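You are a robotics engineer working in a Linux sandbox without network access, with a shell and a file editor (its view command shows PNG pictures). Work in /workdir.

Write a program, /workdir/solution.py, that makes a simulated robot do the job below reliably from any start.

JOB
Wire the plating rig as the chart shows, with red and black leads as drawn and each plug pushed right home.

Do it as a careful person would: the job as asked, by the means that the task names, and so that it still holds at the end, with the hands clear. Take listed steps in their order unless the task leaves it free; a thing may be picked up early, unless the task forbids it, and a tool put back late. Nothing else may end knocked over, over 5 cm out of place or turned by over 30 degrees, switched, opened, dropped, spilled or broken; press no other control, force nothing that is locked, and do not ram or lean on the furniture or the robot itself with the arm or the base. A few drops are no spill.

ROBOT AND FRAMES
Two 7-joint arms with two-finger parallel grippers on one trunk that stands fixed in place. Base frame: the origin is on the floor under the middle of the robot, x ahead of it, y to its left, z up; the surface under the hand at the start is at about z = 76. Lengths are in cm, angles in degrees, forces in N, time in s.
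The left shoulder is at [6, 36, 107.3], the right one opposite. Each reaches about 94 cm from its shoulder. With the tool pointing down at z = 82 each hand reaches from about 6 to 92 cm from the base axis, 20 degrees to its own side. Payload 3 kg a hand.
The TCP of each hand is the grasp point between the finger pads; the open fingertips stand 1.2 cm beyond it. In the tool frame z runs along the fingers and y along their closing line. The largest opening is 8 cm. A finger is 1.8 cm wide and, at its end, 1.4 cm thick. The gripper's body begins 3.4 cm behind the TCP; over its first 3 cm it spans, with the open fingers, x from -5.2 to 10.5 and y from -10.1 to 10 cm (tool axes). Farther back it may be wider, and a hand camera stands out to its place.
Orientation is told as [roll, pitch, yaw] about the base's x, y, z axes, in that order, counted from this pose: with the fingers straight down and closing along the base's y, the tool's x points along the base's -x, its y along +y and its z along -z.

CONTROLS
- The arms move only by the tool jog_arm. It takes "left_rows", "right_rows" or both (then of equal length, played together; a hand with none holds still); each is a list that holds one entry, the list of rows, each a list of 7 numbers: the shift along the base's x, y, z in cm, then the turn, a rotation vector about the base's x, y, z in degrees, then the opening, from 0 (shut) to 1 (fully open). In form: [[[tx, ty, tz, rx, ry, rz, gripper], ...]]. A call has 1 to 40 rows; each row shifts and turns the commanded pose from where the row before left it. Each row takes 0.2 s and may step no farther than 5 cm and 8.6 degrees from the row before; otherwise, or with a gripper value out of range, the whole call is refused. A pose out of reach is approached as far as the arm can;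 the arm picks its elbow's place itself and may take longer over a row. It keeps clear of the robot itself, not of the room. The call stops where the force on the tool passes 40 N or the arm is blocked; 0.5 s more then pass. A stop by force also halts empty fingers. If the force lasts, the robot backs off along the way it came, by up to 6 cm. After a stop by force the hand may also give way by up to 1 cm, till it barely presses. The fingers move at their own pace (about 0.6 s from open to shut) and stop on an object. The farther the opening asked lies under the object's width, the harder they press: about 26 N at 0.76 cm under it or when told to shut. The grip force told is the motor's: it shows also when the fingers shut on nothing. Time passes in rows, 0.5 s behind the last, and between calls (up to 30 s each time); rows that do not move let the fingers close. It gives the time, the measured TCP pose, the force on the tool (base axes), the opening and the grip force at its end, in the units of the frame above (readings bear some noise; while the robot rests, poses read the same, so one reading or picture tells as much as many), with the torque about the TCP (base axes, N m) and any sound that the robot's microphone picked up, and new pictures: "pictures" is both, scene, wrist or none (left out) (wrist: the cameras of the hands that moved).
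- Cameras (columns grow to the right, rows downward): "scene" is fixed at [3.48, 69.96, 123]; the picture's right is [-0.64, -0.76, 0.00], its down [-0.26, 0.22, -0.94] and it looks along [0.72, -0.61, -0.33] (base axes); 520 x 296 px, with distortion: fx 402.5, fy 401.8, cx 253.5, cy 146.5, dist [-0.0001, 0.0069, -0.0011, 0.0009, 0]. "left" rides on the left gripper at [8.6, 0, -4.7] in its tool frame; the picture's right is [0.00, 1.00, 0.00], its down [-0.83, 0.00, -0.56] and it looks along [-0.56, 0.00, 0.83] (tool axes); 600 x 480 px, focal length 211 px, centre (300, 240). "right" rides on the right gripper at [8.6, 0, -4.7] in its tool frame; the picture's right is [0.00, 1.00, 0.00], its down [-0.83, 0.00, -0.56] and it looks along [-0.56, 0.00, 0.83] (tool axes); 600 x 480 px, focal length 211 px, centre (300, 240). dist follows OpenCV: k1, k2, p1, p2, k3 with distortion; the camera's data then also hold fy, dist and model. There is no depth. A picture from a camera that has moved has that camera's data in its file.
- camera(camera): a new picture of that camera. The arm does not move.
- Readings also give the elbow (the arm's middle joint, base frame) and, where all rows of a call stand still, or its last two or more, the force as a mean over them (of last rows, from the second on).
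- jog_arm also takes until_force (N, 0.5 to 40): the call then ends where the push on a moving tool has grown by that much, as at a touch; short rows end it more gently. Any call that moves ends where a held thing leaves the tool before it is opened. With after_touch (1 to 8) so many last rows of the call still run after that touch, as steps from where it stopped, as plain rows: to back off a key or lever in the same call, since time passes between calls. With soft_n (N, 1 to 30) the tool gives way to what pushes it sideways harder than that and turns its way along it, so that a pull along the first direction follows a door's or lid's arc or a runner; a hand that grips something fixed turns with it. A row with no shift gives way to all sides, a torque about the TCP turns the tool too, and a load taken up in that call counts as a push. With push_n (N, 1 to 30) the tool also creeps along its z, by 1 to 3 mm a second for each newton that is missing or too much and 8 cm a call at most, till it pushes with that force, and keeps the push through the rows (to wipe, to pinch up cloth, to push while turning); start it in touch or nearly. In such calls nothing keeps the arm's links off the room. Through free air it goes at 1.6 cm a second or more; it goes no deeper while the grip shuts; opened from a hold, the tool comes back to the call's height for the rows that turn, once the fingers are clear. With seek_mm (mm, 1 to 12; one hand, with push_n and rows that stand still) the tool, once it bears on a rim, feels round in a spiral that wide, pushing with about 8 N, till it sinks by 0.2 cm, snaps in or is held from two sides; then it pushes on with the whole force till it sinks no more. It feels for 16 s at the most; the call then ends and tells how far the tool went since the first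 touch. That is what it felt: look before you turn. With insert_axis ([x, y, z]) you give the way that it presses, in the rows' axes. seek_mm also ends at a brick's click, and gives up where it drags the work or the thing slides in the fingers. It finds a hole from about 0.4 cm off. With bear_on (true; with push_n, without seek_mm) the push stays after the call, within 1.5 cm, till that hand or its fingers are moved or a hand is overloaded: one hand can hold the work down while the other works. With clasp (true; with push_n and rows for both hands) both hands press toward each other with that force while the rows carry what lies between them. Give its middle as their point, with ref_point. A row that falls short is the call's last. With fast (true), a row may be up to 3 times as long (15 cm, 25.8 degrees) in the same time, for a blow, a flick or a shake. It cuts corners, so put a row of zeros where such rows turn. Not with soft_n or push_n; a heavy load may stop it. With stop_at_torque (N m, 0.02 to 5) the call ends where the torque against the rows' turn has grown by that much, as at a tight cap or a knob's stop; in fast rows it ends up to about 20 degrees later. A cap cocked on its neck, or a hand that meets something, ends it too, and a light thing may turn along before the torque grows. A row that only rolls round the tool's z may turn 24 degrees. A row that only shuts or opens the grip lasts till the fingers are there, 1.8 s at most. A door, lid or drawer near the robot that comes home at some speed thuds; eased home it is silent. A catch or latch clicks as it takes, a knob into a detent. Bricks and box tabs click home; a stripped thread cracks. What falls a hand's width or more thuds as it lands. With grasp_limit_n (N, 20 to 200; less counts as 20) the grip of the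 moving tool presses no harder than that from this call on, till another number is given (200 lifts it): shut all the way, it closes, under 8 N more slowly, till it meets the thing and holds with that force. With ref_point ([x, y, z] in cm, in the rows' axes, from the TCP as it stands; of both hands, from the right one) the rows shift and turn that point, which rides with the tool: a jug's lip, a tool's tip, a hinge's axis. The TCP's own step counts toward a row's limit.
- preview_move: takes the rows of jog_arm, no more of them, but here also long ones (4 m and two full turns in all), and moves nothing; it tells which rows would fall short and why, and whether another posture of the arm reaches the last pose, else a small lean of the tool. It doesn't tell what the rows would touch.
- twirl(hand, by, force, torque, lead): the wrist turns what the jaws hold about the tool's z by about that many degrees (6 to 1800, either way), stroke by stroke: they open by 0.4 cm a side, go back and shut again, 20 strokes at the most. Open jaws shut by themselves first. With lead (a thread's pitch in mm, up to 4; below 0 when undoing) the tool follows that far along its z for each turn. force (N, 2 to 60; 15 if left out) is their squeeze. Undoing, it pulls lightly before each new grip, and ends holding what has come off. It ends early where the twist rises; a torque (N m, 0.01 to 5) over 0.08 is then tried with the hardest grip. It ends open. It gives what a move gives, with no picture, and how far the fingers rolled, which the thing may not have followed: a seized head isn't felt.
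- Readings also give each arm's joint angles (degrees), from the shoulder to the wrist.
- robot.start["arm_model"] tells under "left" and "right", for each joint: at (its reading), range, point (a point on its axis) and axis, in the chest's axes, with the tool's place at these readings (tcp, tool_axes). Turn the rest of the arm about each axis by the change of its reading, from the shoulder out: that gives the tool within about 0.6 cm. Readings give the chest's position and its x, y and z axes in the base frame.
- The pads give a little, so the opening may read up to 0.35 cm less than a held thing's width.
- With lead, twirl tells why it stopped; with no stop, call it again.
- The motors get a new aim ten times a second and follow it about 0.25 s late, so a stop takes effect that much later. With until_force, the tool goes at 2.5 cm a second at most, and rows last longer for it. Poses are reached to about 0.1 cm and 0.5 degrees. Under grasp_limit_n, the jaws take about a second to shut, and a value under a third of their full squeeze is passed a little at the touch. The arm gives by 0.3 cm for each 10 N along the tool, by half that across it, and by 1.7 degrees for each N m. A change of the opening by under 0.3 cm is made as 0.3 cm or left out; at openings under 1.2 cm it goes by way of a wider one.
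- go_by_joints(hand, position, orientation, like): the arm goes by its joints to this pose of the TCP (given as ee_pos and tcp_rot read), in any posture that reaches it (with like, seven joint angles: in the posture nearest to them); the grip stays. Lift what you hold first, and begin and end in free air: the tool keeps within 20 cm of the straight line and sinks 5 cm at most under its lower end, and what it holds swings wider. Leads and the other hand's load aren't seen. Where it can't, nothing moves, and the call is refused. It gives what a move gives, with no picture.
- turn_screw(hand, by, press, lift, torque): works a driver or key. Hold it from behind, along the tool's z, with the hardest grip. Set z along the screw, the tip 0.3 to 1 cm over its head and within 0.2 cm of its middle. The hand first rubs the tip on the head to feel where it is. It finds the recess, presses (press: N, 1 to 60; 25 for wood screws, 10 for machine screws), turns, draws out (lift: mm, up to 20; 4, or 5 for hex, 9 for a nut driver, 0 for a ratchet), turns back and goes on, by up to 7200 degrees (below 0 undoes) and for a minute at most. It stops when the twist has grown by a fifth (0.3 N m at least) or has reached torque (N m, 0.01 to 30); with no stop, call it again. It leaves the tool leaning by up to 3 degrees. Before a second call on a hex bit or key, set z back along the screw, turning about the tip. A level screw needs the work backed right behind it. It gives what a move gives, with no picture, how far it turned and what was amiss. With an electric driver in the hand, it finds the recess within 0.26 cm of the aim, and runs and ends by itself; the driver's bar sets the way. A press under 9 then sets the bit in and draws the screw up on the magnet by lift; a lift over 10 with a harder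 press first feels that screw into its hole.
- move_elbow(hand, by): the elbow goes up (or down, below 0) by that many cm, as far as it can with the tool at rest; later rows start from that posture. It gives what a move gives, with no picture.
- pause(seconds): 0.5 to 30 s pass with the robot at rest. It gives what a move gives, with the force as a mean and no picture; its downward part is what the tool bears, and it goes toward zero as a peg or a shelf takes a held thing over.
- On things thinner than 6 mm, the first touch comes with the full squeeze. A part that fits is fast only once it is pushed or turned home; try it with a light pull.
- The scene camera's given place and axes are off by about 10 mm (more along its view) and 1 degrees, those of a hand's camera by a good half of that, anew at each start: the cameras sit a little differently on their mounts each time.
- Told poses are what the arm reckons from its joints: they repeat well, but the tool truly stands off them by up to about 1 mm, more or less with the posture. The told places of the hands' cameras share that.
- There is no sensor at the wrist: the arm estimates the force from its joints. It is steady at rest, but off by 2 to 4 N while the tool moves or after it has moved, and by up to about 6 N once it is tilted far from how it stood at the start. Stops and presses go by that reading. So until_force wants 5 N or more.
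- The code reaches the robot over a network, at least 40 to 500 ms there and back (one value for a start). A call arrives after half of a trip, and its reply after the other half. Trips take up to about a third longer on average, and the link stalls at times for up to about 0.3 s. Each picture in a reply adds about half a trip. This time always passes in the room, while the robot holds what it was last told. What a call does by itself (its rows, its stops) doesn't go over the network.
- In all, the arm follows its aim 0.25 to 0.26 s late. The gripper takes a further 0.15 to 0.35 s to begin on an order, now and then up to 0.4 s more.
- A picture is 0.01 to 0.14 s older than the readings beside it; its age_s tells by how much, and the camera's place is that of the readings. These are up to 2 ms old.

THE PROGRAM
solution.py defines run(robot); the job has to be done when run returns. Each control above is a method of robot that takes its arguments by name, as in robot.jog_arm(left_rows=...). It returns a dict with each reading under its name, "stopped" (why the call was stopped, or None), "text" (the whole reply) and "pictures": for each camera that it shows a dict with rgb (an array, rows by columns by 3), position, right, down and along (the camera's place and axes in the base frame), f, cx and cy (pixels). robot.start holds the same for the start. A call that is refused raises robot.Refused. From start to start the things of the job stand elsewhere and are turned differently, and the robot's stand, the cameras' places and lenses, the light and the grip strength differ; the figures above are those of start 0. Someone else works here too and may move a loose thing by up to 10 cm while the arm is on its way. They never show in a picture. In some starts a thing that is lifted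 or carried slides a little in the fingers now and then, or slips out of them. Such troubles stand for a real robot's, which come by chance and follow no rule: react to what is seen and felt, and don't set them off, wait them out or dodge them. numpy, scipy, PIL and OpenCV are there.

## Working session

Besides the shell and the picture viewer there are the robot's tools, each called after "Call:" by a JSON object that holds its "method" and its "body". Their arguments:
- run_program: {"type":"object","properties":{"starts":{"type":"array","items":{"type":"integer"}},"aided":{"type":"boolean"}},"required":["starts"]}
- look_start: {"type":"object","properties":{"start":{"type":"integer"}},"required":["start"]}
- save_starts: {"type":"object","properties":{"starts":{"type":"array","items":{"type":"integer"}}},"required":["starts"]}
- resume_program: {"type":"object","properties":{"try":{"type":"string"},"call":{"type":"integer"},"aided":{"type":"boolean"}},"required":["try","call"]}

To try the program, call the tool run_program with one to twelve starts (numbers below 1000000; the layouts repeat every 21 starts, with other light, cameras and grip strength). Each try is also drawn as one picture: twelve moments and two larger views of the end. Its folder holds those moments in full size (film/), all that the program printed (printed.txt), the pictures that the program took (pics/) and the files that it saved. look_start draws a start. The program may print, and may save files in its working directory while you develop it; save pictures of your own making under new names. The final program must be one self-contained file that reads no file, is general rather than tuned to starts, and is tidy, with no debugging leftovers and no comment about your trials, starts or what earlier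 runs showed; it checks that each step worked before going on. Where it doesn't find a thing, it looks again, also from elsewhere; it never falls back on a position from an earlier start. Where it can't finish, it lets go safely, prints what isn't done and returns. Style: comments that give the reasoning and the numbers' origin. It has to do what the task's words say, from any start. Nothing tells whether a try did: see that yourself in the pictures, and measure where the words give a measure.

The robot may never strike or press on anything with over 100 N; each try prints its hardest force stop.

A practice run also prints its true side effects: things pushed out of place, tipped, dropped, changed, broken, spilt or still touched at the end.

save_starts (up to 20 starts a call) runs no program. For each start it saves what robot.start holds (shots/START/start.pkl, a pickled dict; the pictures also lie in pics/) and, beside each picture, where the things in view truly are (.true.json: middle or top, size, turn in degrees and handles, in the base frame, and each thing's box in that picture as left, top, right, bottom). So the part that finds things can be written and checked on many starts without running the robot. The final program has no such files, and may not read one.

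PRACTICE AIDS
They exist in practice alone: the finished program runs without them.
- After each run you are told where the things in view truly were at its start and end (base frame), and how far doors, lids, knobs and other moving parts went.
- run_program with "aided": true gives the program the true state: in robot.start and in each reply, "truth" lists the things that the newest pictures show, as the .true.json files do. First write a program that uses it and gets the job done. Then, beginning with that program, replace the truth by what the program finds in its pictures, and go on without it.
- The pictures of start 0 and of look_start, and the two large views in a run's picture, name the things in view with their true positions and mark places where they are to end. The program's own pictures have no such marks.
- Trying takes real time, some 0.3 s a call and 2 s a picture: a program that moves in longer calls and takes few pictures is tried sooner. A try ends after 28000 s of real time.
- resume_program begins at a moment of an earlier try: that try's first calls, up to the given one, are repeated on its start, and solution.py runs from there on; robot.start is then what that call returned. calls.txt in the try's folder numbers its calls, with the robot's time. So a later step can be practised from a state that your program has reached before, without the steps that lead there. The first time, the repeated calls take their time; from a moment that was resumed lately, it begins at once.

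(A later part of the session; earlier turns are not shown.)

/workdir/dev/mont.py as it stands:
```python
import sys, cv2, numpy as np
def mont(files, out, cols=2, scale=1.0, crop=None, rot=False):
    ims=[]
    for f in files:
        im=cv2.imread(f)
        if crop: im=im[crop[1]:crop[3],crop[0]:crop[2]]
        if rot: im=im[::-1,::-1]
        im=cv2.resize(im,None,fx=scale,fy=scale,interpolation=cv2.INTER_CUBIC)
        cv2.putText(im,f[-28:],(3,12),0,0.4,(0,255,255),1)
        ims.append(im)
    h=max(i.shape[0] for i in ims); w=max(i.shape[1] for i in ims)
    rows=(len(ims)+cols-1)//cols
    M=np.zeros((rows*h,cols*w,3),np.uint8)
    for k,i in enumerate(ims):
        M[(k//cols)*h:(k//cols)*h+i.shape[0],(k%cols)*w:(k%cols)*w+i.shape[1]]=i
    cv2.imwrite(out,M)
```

View /workdir/dev/a.png

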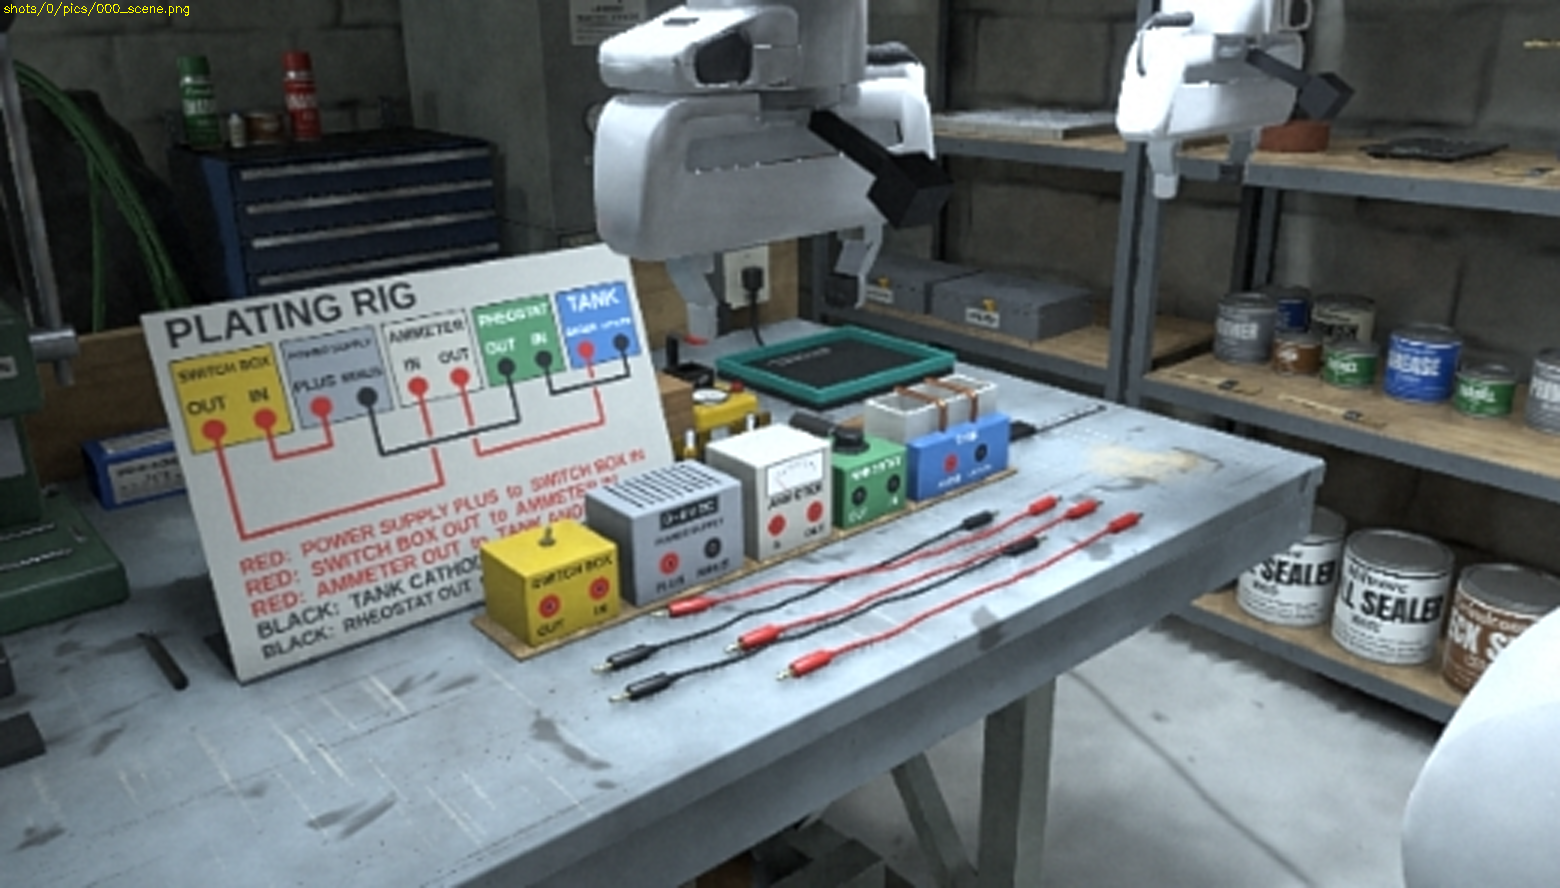

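View /workdir/dev/b.png

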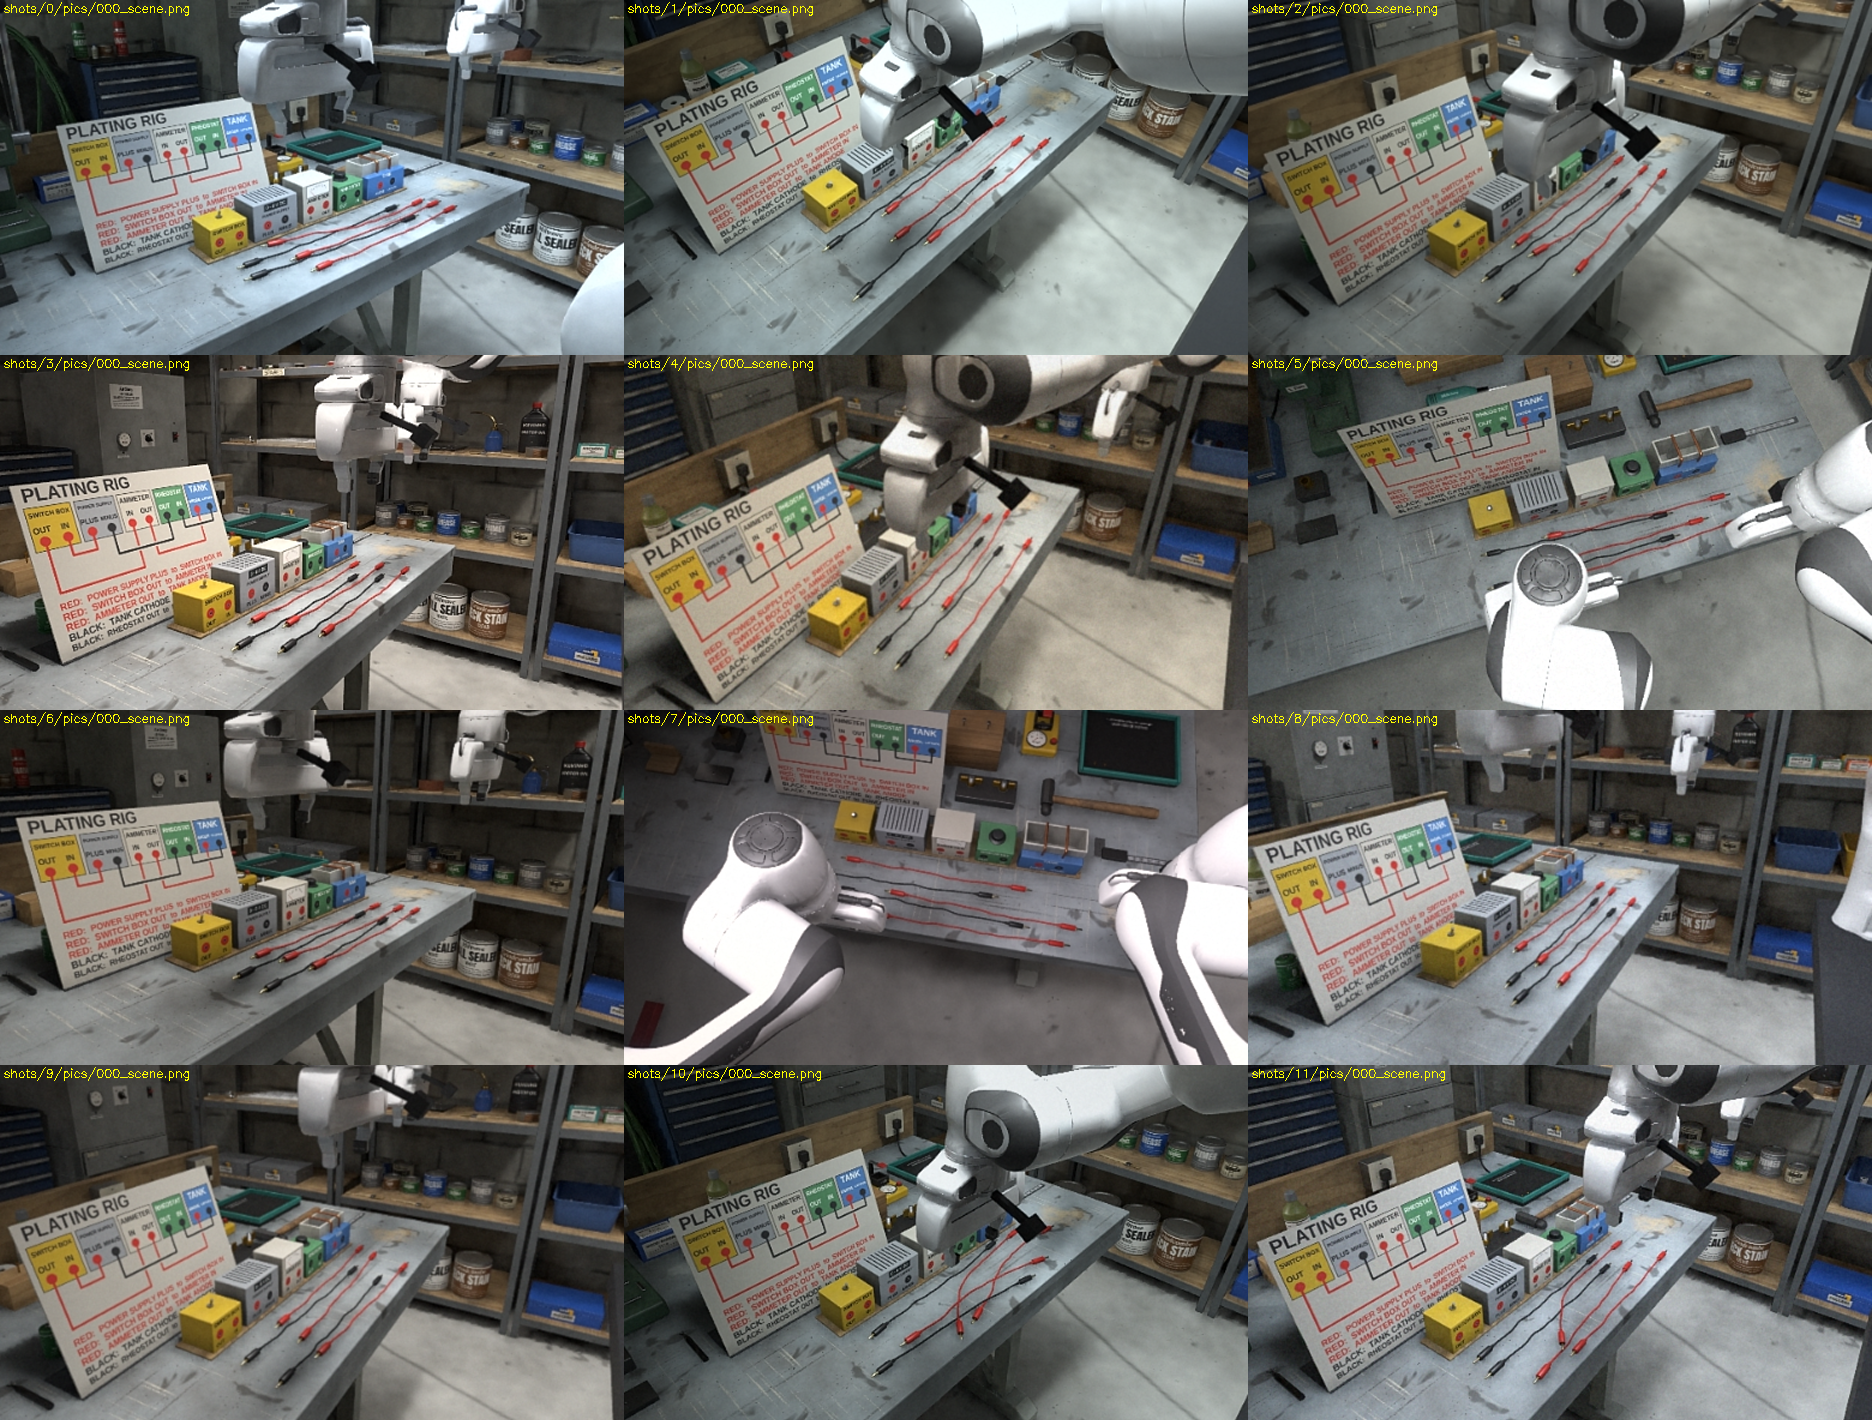

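View /workdir/dev/c.png

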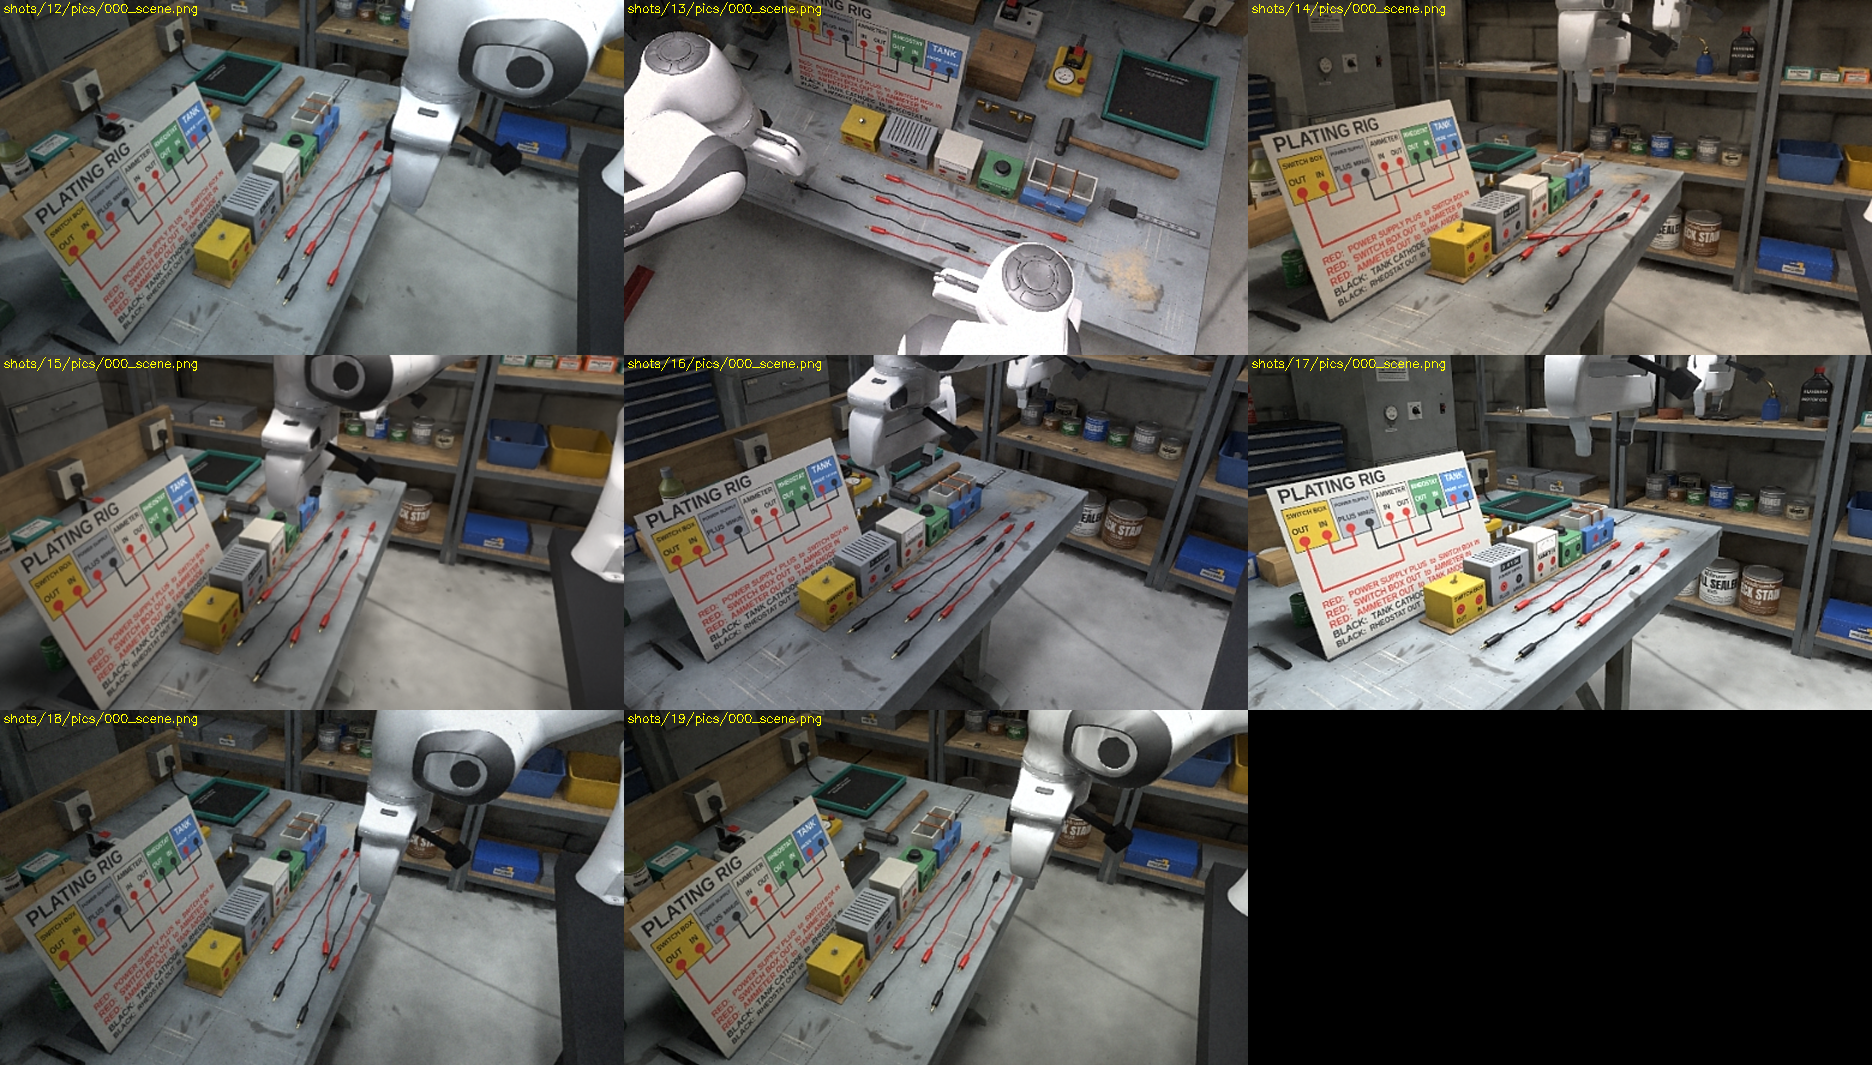

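```bash
cd /workdir; python3 -c "
import pickle,json,numpy as np
for i in range(20):
    d=pickle.load(open('shots/%d/start.pkl'%i,'rb'))
    th={}
    for c in ['scene','left','right']:
        for t in json.load(open('shots/%d/pics/000_%s.true.json'%(i,c)))['things']:
            th[(t['name'],tuple(t['centre']))]=t
    print(i,d['left_ee_pos'],d['right_ee_pos'],d['left_tcp_rot'],d['pictures']['left']['f'],d['pictures']['right']['f'],d['pictures']['left']['rgb'].shape,'scene',d['pictures']['scene']['position'],d['chest position'], [k for k in d['pictures']['left'] if k not in ('position','right','down','along','f','cx','cy','age_s','rgb')])
    print('   ',' '.join('%s(%.0f,%.0f,%.1f)'%(k[0][0],*k[1]) for k in th if 'plug' in k[0]), [k for k in th if 'plug' not in k[0] and 'lead' not in k[0]])
"
python3 -c "
import sys; sys.path.insert(0,'dev')
from mont import *
mont(['shots/%d/pics/000_%s.png'%(i,c) for i in (1,10,14) for c in ('left','right')],'dev/a.png',2,1.5,crop=(0,100,600,430),rot=True)
"
```

```text
0 [51.13, 29.55, 109.06] [57.29, -20.84, 109.95] [0.0, -0.1, 0.1] 211.3 211.3 (480, 600, 3) scene [  3.48  69.96 123.  ] [0.01, 0.0, 107.29] []
    r(63,17,76.6) r(63,-23,76.6) b(68,28,76.6) b(66,-12,76.6) r(69,18,76.6) r(67,-23,76.6) b(73,27,76.6) b(72,-13,76.6) r(77,19,76.6) r(70,-21,76.6) []
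1 [59.63, 24.94, 108.61] [65.24, -23.6, 106.07] [0.0, 0.0, 0.0] 211.3 211.3 (480, 600, 3) scene [ 23.2   65.76 152.58] [0.0, -0.0, 107.29] []
    r(62,19,76.6) r(62,-22,76.6) b(63,37,76.6) b(65,-4,76.6) r(68,23,76.6) r(67,-18,76.6) b(75,34,76.6) b(76,-7,76.6) r(74,19,76.6) r(75,-21,76.6) [('caliper jaw', (86.1, -34.3, 77.0))]
2 [54.56, 32.49, 108.25] [53.24, -16.95, 112.32] [0.0, 0.0, 0.1] 211.3 211.3 (480, 600, 3) scene [ 26.09  76.34 140.87] [-0.01, -0.0, 107.3] []
    r(62,17,76.6) r(64,-23,76.6) b(68,30,76.6) b(67,-10,76.6) r(71,18,76.6) r(68,-22,76.6) b(74,28,76.6) b(72,-12,76.6) r(76,18,76.6) r(76,-23,76.6) []
3 [54.03, 28.35, 104.73] [60.2, -13.35, 104.94] [0.0, 0.0, 0.0] 211.3 211.3 (480, 600, 3) scene [ 23.68  92.87 114.28] [0.0, -0.0, 107.31] []
    r(62,24,76.6) r(62,-17,76.6) b(64,32,76.6) b(65,-8,76.6) r(69,24,76.6) r(69,-16,76.6) b(71,36,76.6) b(71,-4,76.6) r(75,26,76.6) r(75,-14,76.6) [('caliper jaw', (86.1, -29.3, 77.0))]
4 [58.56, 20.88, 109.67] [47.54, -26.85, 106.39] [0.0, 0.0, -0.1] 211.3 211.3 (480, 600, 3) scene [ 33.01  69.25 143.68] [0.01, 0.01, 107.3] []
    r(62,12,76.6) r(62,-29,76.6) b(68,18,76.6) b(67,-22,76.6) r(68,1,76.6) r(72,-40,76.6) b(73,17,76.6) b(73,-24,76.6) r(76,5,76.6) r(76,-35,76.6) [('wiring chart', (93.9, 19.9, 89.6))]
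5 [53.82, 11.51, 106.87] [55.22, -25.74, 112.39] [0.0, 0.0, 0.0] 211.3 211.3 (480, 600, 3) scene [ 43.7   13.24 183.38] [-0.01, 0.0, 107.3] []
    r(64,4,76.6) r(65,-36,76.6) b(67,20,76.6) b(66,-20,76.6) r(68,12,76.6) r(68,-28,76.6) b(74,20,76.6) b(72,-20,76.6) r(74,5,76.6) r(72,-35,76.6) [('plating rig', (82.8, -7.0, 81.1))]
6 [62.6, 22.71, 104.13] [50.72, -24.94, 104.94] [0.0, 0.0, 0.0] 211.3 211.3 (480, 600, 3) scene [ 15.65  77.95 112.62] [-0.0, 0.01, 107.3] []
    r(63,12,76.6) r(63,-28,76.6) b(64,24,76.6) b(66,-16,76.6) r(69,13,76.6) r(67,-27,76.6) b(71,23,76.6) b(72,-17,76.6) r(74,15,76.6) r(73,-25,76.6) [('wiring chart', (94.0, 24.3, 89.6))]
7 [50.45, 15.61, 109.19] [59.09, -34.35, 111.53] [0.1, 0.0, -0.1] 211.3 211.3 (480, 600, 3) scene [ 32.26  -4.05 181.34] [-0.02, 0.01, 107.31] []
    r(62,13,76.6) r(62,-28,76.6) b(67,22,76.6) b(65,-19,76.6) r(68,10,76.6) r(66,-30,76.6) b(70,30,76.6) b(71,-11,76.6) r(74,22,76.6) r(74,-18,76.6) [('caliper jaw', (86.1, -39.3, 77.0))]
8 [59.08, 34.9, 113.48] [48.8, -23.68, 105.08] [0.0, 0.1, 0.0] 211.3 211.3 (480, 600, 3) scene [ 27.82  88.54 122.17] [-0.0, 0.0, 107.3] []
    r(58,22,76.6) r(58,-18,76.6) b(62,31,76.6) b(60,-10,76.6) r(64,18,76.6) r(64,-22,76.6) b(66,26,76.6) b(66,-14,76.6) r(70,15,76.6) r(69,-25,76.6) [('wiring chart', (88.8, 28.9, 89.6))]
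9 [57.64, 31.29, 114.07] [66.22, -19.88, 111.24] [0.1, -0.2, 0.0] 211.3 211.3 (480, 600, 3) scene [ 30.63  90.96 128.41] [-0.02, 0.01, 107.3] []
    r(63,26,76.6) r(62,-14,76.6) b(65,36,76.6) b(64,-5,76.6) r(68,24,76.6) r(71,-17,76.6) b(73,34,76.6) b(72,-6,76.6) r(74,21,76.6) r(75,-19,76.6) [('caliper jaw', (86.1, -29.3, 77.0))]
10 [54.36, 23.42, 105.13] [59.97, -18.86, 108.06] [0.0, -0.1, -0.1] 211.3 211.3 (480, 600, 3) scene [ 18.9   70.77 143.95] [-0.0, -0.01, 107.31] []
    r(63,10,76.6) r(70,-29,76.6) b(66,33,76.6) b(62,-8,76.6) r(68,24,76.6) r(64,-16,76.6) b(74,27,76.6) b(77,-14,76.6) r(63,15,76.7) r(76,-22,76.6) [('plating rig', (82.8, 3.0, 81.1))]
11 [51.89, 15.01, 111.93] [49.6, -25.54, 113.27] [0.1, -0.1, -0.1] 211.3 211.3 (480, 600, 3) scene [ 25.77  70.96 142.44] [-0.01, 0.01, 107.29] []
    r(61,11,76.6) r(63,-29,76.6) b(75,23,76.6) b(76,-17,76.6) r(63,20,76.6) r(67,-20,76.6) b(70,25,76.6) b(71,-16,76.6) r(65,11,76.6) r(74,-27,76.6) []
12 [49.12, 27.5, 109.04] [60.39, -18.86, 113.1] [0.0, -0.1, 0.1] 211.3 211.3 (480, 600, 3) scene [ 43.58  77.6  150.49] [-0.0, 0.01, 107.3] []
    r(62,23,76.6) r(62,-17,76.7) b(68,30,76.6) b(65,-11,76.6) r(69,18,76.6) r(67,-22,76.6) b(71,26,76.6) b(62,-12,77.2) r(74,16,76.6) r(72,-25,76.6) []
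13 [58.45, 22.68, 107.41] [48.9, -22.54, 105.57] [0.0, 0.0, -0.1] 211.3 211.3 (480, 600, 3) scene [ 36.68 -16.89 181.01] [0.01, -0.0, 107.29] []
    r(62,6,76.6) r(64,-35,76.6) b(65,26,76.6) b(65,-14,76.6) r(69,8,76.6) r(70,-33,76.6) b(70,17,76.6) b(72,-23,76.6) r(74,7,76.6) r(74,-33,76.6) [('wiring chart', (94.2, 19.5, 89.6))]
14 [59.37, 28.4, 108.85] [59.12, -16.48, 114.07] [0.0, 0.0, 0.0] 211.3 211.3 (480, 600, 3) scene [ 34.52  96.05 117.24] [0.0, 0.01, 107.31] []
    r(77,17,76.8) r(63,-18,76.6) b(63,37,76.6) b(64,-3,76.6) r(68,20,76.6) r(66,-21,76.6) b(76,32,76.6) b(73,-8,76.6) r(74,24,76.7) r(75,-16,76.6) [('plating rig', (82.8, 8.0, 81.1))]
15 [64.94, 20.8, 106.85] [64.54, -26.64, 104.61] [0.0, 0.0, 0.0] 211.3 211.3 (480, 600, 3) scene [ 44.03  80.11 139.38] [0.0, 0.0, 107.3] []
    r(63,13,76.6) r(63,-27,76.6) b(70,29,76.6) b(66,-12,76.6) r(67,19,76.6) r(69,-21,76.6) b(76,22,76.6) b(72,-18,76.6) r(78,10,76.6) r(72,-30,76.6) [('wiring chart', (94.2, 24.5, 89.6))]
16 [64.48, 24.44, 111.34] [64.93, -18.97, 111.84] [0.0, 0.0, -0.1] 211.3 211.3 (480, 600, 3) scene [ 24.34  75.77 141.56] [-0.01, 0.01, 107.29] []
    r(63,15,76.6) r(64,-26,76.6) b(64,28,76.6) b(66,-12,76.6) r(68,19,76.6) r(68,-21,76.6) b(74,28,76.6) b(71,-12,76.6) r(76,14,76.6) r(72,-26,76.6) [('wiring chart', (94.2, 29.5, 89.6))]
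17 [50.59, 25.01, 111.21] [56.41, -29.67, 111.37] [-0.1, 0.0, 0.1] 211.3 211.3 (480, 600, 3) scene [ 21.09  77.89 119.34] [0.0, -0.01, 107.31] []
    r(62,11,76.6) r(64,-29,76.6) b(64,25,76.6) b(65,-15,76.6) r(69,10,76.6) r(71,-30,76.6) b(71,26,76.6) b(72,-15,76.6) r(75,13,76.6) r(76,-27,76.6) []
18 [53.12, 27.62, 104.44] [54.6, -11.05, 112.53] [0.0, 0.0, 0.0] 211.3 211.3 (480, 600, 3) scene [ 43.68  86.67 144.84] [-0.0, -0.01, 107.3] []
    r(62,22,76.6) r(61,-18,76.6) b(63,36,76.6) b(66,-4,76.6) r(65,19,76.6) r(69,-21,76.6) b(69,32,76.6) b(71,-8,76.6) r(75,21,76.6) r(73,-19,76.6) [('plating rig', (82.8, 8.0, 81.1))]
19 [50.05, 18.69, 109.31] [55.07, -23.3, 111.08] [0.0, -0.1, 0.0] 211.3 211.3 (480, 600, 3) scene [ 40.85  75.94 151.52] [0.0, -0.0, 107.29] []
    r(62,14,76.6) r(62,-26,76.6) b(63,25,76.6) b(65,-16,76.6) r(69,16,76.6) r(71,-25,76.6) b(74,28,76.6) b(72,-13,76.6) r(76,15,76.6) r(74,-25,76.6) []
```

View /workdir/dev/a.png

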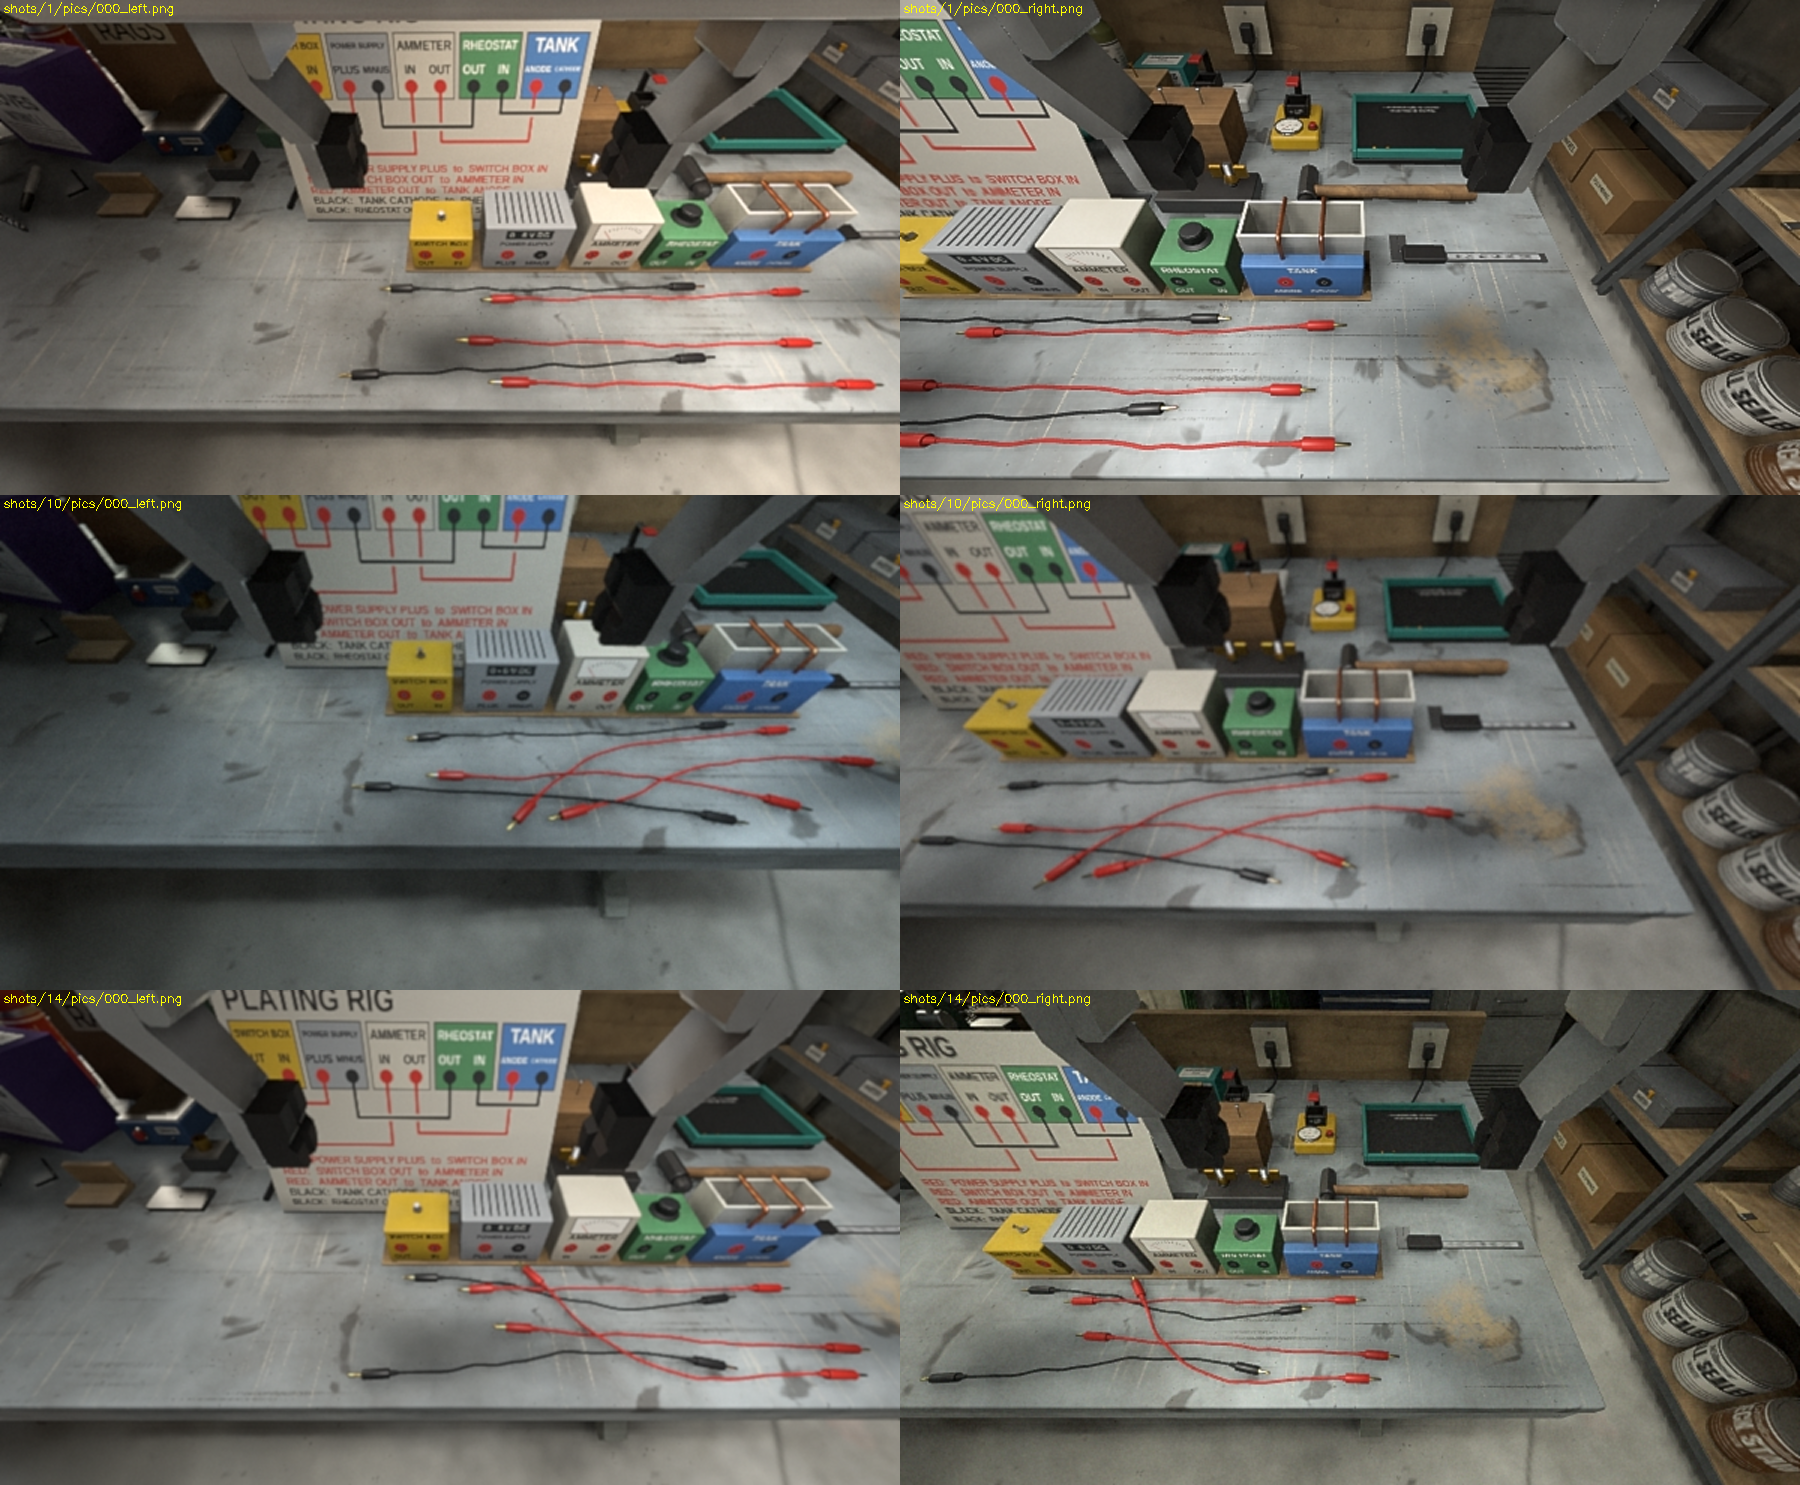

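Call:
{"method": "save_starts", "body": {"starts": [20,21,22,42]}}

```text
shots/20: start.pkl, pics/000_scene.true.json, pics/000_right.true.json, pics/000_left.true.json
shots/21: start.pkl, pics/000_scene.true.json, pics/000_right.true.json, pics/000_left.true.json
shots/22: start.pkl, pics/000_scene.true.json, pics/000_right.true.json, pics/000_left.true.json
shots/42: start.pkl, pics/000_scene.true.json, pics/000_right.true.json, pics/000_left.true.json
```

```bash
cd /workdir; python3 -c "
import pickle,json,numpy as np
seen=set()
for i in list(range(23))+[42]:
    d=pickle.load(open('shots/%d/start.pkl'%i,'rb'))
    th={}
    for c in ['scene','left','right']:
        for t in json.load(open('shots/%d/pics/000_%s.true.json'%(i,c)))['things']:
            th[(t['name'],tuple(t['centre']))]=t
    for k,t in th.items():
        if 'plug' not in k[0] and 'lead' not in k[0]: print(i,t)
    if i>=20:
        print(i,d['left_ee_pos'],d['right_ee_pos'],' '.join('%s(%.0f,%.0f,%.1f)'%(k[0][0],*k[1]) for k in th if 'plug' in k[0]))
"
cat > dev/top.py <<'E'
import numpy as np, cv2, pickle
def ortho(p,z=76.3,x0=52,x1=90,y0=-48,y1=48,s=6):
    xs=np.arange(x1,x0,-1/s); ys=np.arange(y1,y0,-1/s)
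    X,Y=np.meshgrid(xs,ys,indexing='ij')
    P=np.stack([X,Y,np.full_like(X,z)],-1)-p['position']
    d=P@p['along']; u=p['cx']+p['f']*(P@p['right'])/d; v=p['cy']+p['f']*(P@p['down'])/d
    return cv2.remap(p['rgb'],u.astype(np.float32),v.astype(np.float32),cv2.INTER_CUBIC)
if __name__=='__main__':
    ims=[]
    for i in list(range(23))+[42]:
        d=pickle.load(open('shots/%d/start.pkl'%i,'rb'))
        a=ortho(d['pictures']['left']); b=ortho(d['pictures']['right'])
        w=a.shape[1]//2; a[:,w:]=b[:,w:]
        a=np.ascontiguousarray(a[...,::-1]); cv2.putText(a,str(i),(3,15),0,0.6,(0,255,255),2)
        ims.append(a)
    M=np.vstack([np.hstack(ims[k:k+3]) for k in range(0,24,3)])
    cv2.imwrite('dev/a.png',M)
E
python3 dev/top.py
```

```text
1 {'name': 'caliper jaw', 'centre': [86.1, -34.3, 77.0], 'handles': [[86.0, -34.5, 77.1]], 'moves': 'slides', 'axis': [0.0, -1.0, 0.0], 'now': -0.0, 'shut_open': [0.0, 13.0], 'box': [235, 254, 268, 274]}
3 {'name': 'caliper jaw', 'centre': [86.1, -29.3, 77.0], 'handles': [[86.0, -29.5, 77.1]], 'moves': 'slides', 'axis': [0.0, -1.0, 0.0], 'now': -0.0, 'shut_open': [0.0, 13.0], 'box': [210, 279, 244, 296]}
4 {'name': 'wiring chart', 'centre': [93.9, 19.9, 89.6], 'size': [42.0, 9.6, 27.1], 'yaw': -92.0, 'tilt': 0, 'foot_top_z': [76.0, 103.1], 'box': [407, 323, 600, 436]}
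5 {'name': 'plating rig', 'centre': [82.8, -7.0, 81.1], 'size': [60.0, 8.4, 10.2], 'yaw': -90.0, 'tilt': 0, 'foot_top_z': [76.0, 86.2], 'box': [250, 255, 515, 311]}
6 {'name': 'wiring chart', 'centre': [94.0, 24.3, 89.6], 'size': [42.0, 9.6, 27.1], 'yaw': -91.0, 'tilt': 0, 'foot_top_z': [76.0, 103.1], 'box': [426, 314, 600, 405]}
7 {'name': 'caliper jaw', 'centre': [86.1, -39.3, 77.0], 'handles': [[86.0, -39.5, 77.1]], 'moves': 'slides', 'axis': [0.0, -1.0, 0.0], 'now': -0.0, 'shut_open': [0.0, 13.0], 'box': [263, 264, 290, 280]}
8 {'name': 'wiring chart', 'centre': [88.8, 28.9, 89.6], 'size': [42.0, 9.6, 27.1], 'yaw': -90.0, 'tilt': 0, 'foot_top_z': [76.0, 103.1], 'box': [469, 315, 600, 480]}
9 {'name': 'caliper jaw', 'centre': [86.1, -29.3, 77.0], 'handles': [[86.0, -29.5, 77.1]], 'moves': 'slides', 'axis': [0.0, -1.0, 0.0], 'now': -0.0, 'shut_open': [0.0, 13.0], 'box': [243, 242, 274, 261]}
10 {'name': 'plating rig', 'centre': [82.8, 3.0, 81.1], 'size': [60.0, 8.4, 10.2], 'yaw': -90.0, 'tilt': 0, 'foot_top_z': [76.0, 86.2], 'box': [256, 251, 558, 316]}
13 {'name': 'wiring chart', 'centre': [94.2, 19.5, 89.6], 'size': [42.0, 9.6, 27.1], 'yaw': -90.0, 'tilt': 0, 'foot_top_z': [76.0, 103.1], 'box': [391, 319, 600, 462]}
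14 {'name': 'plating rig', 'centre': [82.8, 8.0, 81.1], 'size': [60.0, 8.4, 10.2], 'yaw': -90.0, 'tilt': 0, 'foot_top_z': [76.0, 86.2], 'box': [278, 237, 545, 291]}
15 {'name': 'wiring chart', 'centre': [94.2, 24.5, 89.6], 'size': [42.0, 9.6, 27.1], 'yaw': -90.0, 'tilt': 0, 'foot_top_z': [76.0, 103.1], 'box': [425, 293, 600, 473]}
16 {'name': 'wiring chart', 'centre': [94.2, 29.5, 89.6], 'size': [42.0, 9.6, 27.1], 'yaw': -90.0, 'tilt': 0, 'foot_top_z': [76.0, 103.1], 'box': [393, 259, 600, 404]}
18 {'name': 'plating rig', 'centre': [82.8, 8.0, 81.1], 'size': [60.0, 8.4, 10.2], 'yaw': -90.0, 'tilt': 0, 'foot_top_z': [76.0, 86.2], 'box': [253, 256, 508, 311]}
20 {'name': 'plating rig', 'centre': [82.8, -7.0, 81.1], 'size': [60.0, 8.4, 10.2], 'yaw': -90.0, 'tilt': 0, 'foot_top_z': [76.0, 86.2], 'box': [258, 235, 565, 299]}
20 [53.7, 16.92, 113.05] [61.84, -28.45, 110.75] r(63,8,76.6) r(62,-32,76.6) b(66,15,76.6) b(65,-25,76.6) r(75,20,76.6) r(77,-21,76.6) b(72,16,76.6) b(72,-24,76.6) r(76,10,76.6) r(75,-30,76.6)
21 {'name': 'caliper jaw', 'centre': [86.1, -34.3, 77.0], 'handles': [[86.0, -34.5, 77.1]], 'moves': 'slides', 'axis': [0.0, -1.0, 0.0], 'now': -0.0, 'shut_open': [0.0, 13.0], 'box': [222, 241, 255, 261]}
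21 [61.64, 24.1, 111.94] [66.8, -20.57, 109.2] r(63,17,76.6) r(63,-23,76.6) b(68,28,76.6) b(66,-12,76.6) r(69,18,76.6) r(67,-23,76.6) b(73,27,76.6) b(72,-13,76.6) r(77,19,76.6) r(70,-21,76.6)
22 {'name': 'plating rig', 'centre': [82.8, 3.0, 81.1], 'size': [60.0, 8.4, 10.2], 'yaw': -90.0, 'tilt': 0, 'foot_top_z': [76.0, 86.2], 'box': [248, 262, 555, 327]}
22 [55.82, 22.05, 104.19] [58.54, -16.42, 106.16] r(62,19,76.6) r(62,-22,76.6) b(63,37,76.6) b(65,-4,76.6) r(68,23,76.6) r(67,-18,76.6) b(75,34,76.6) b(76,-7,76.6) r(74,19,76.6) r(75,-21,76.6)
42 [51.09, 21.23, 110.59] [50.59, -15.43, 105.03] r(63,17,76.6) r(63,-23,76.6) b(68,28,76.6) b(66,-12,76.6) r(69,18,76.6) r(67,-23,76.6) b(73,27,76.6) b(72,-13,76.6) r(77,19,76.6) r(70,-21,76.6)
```

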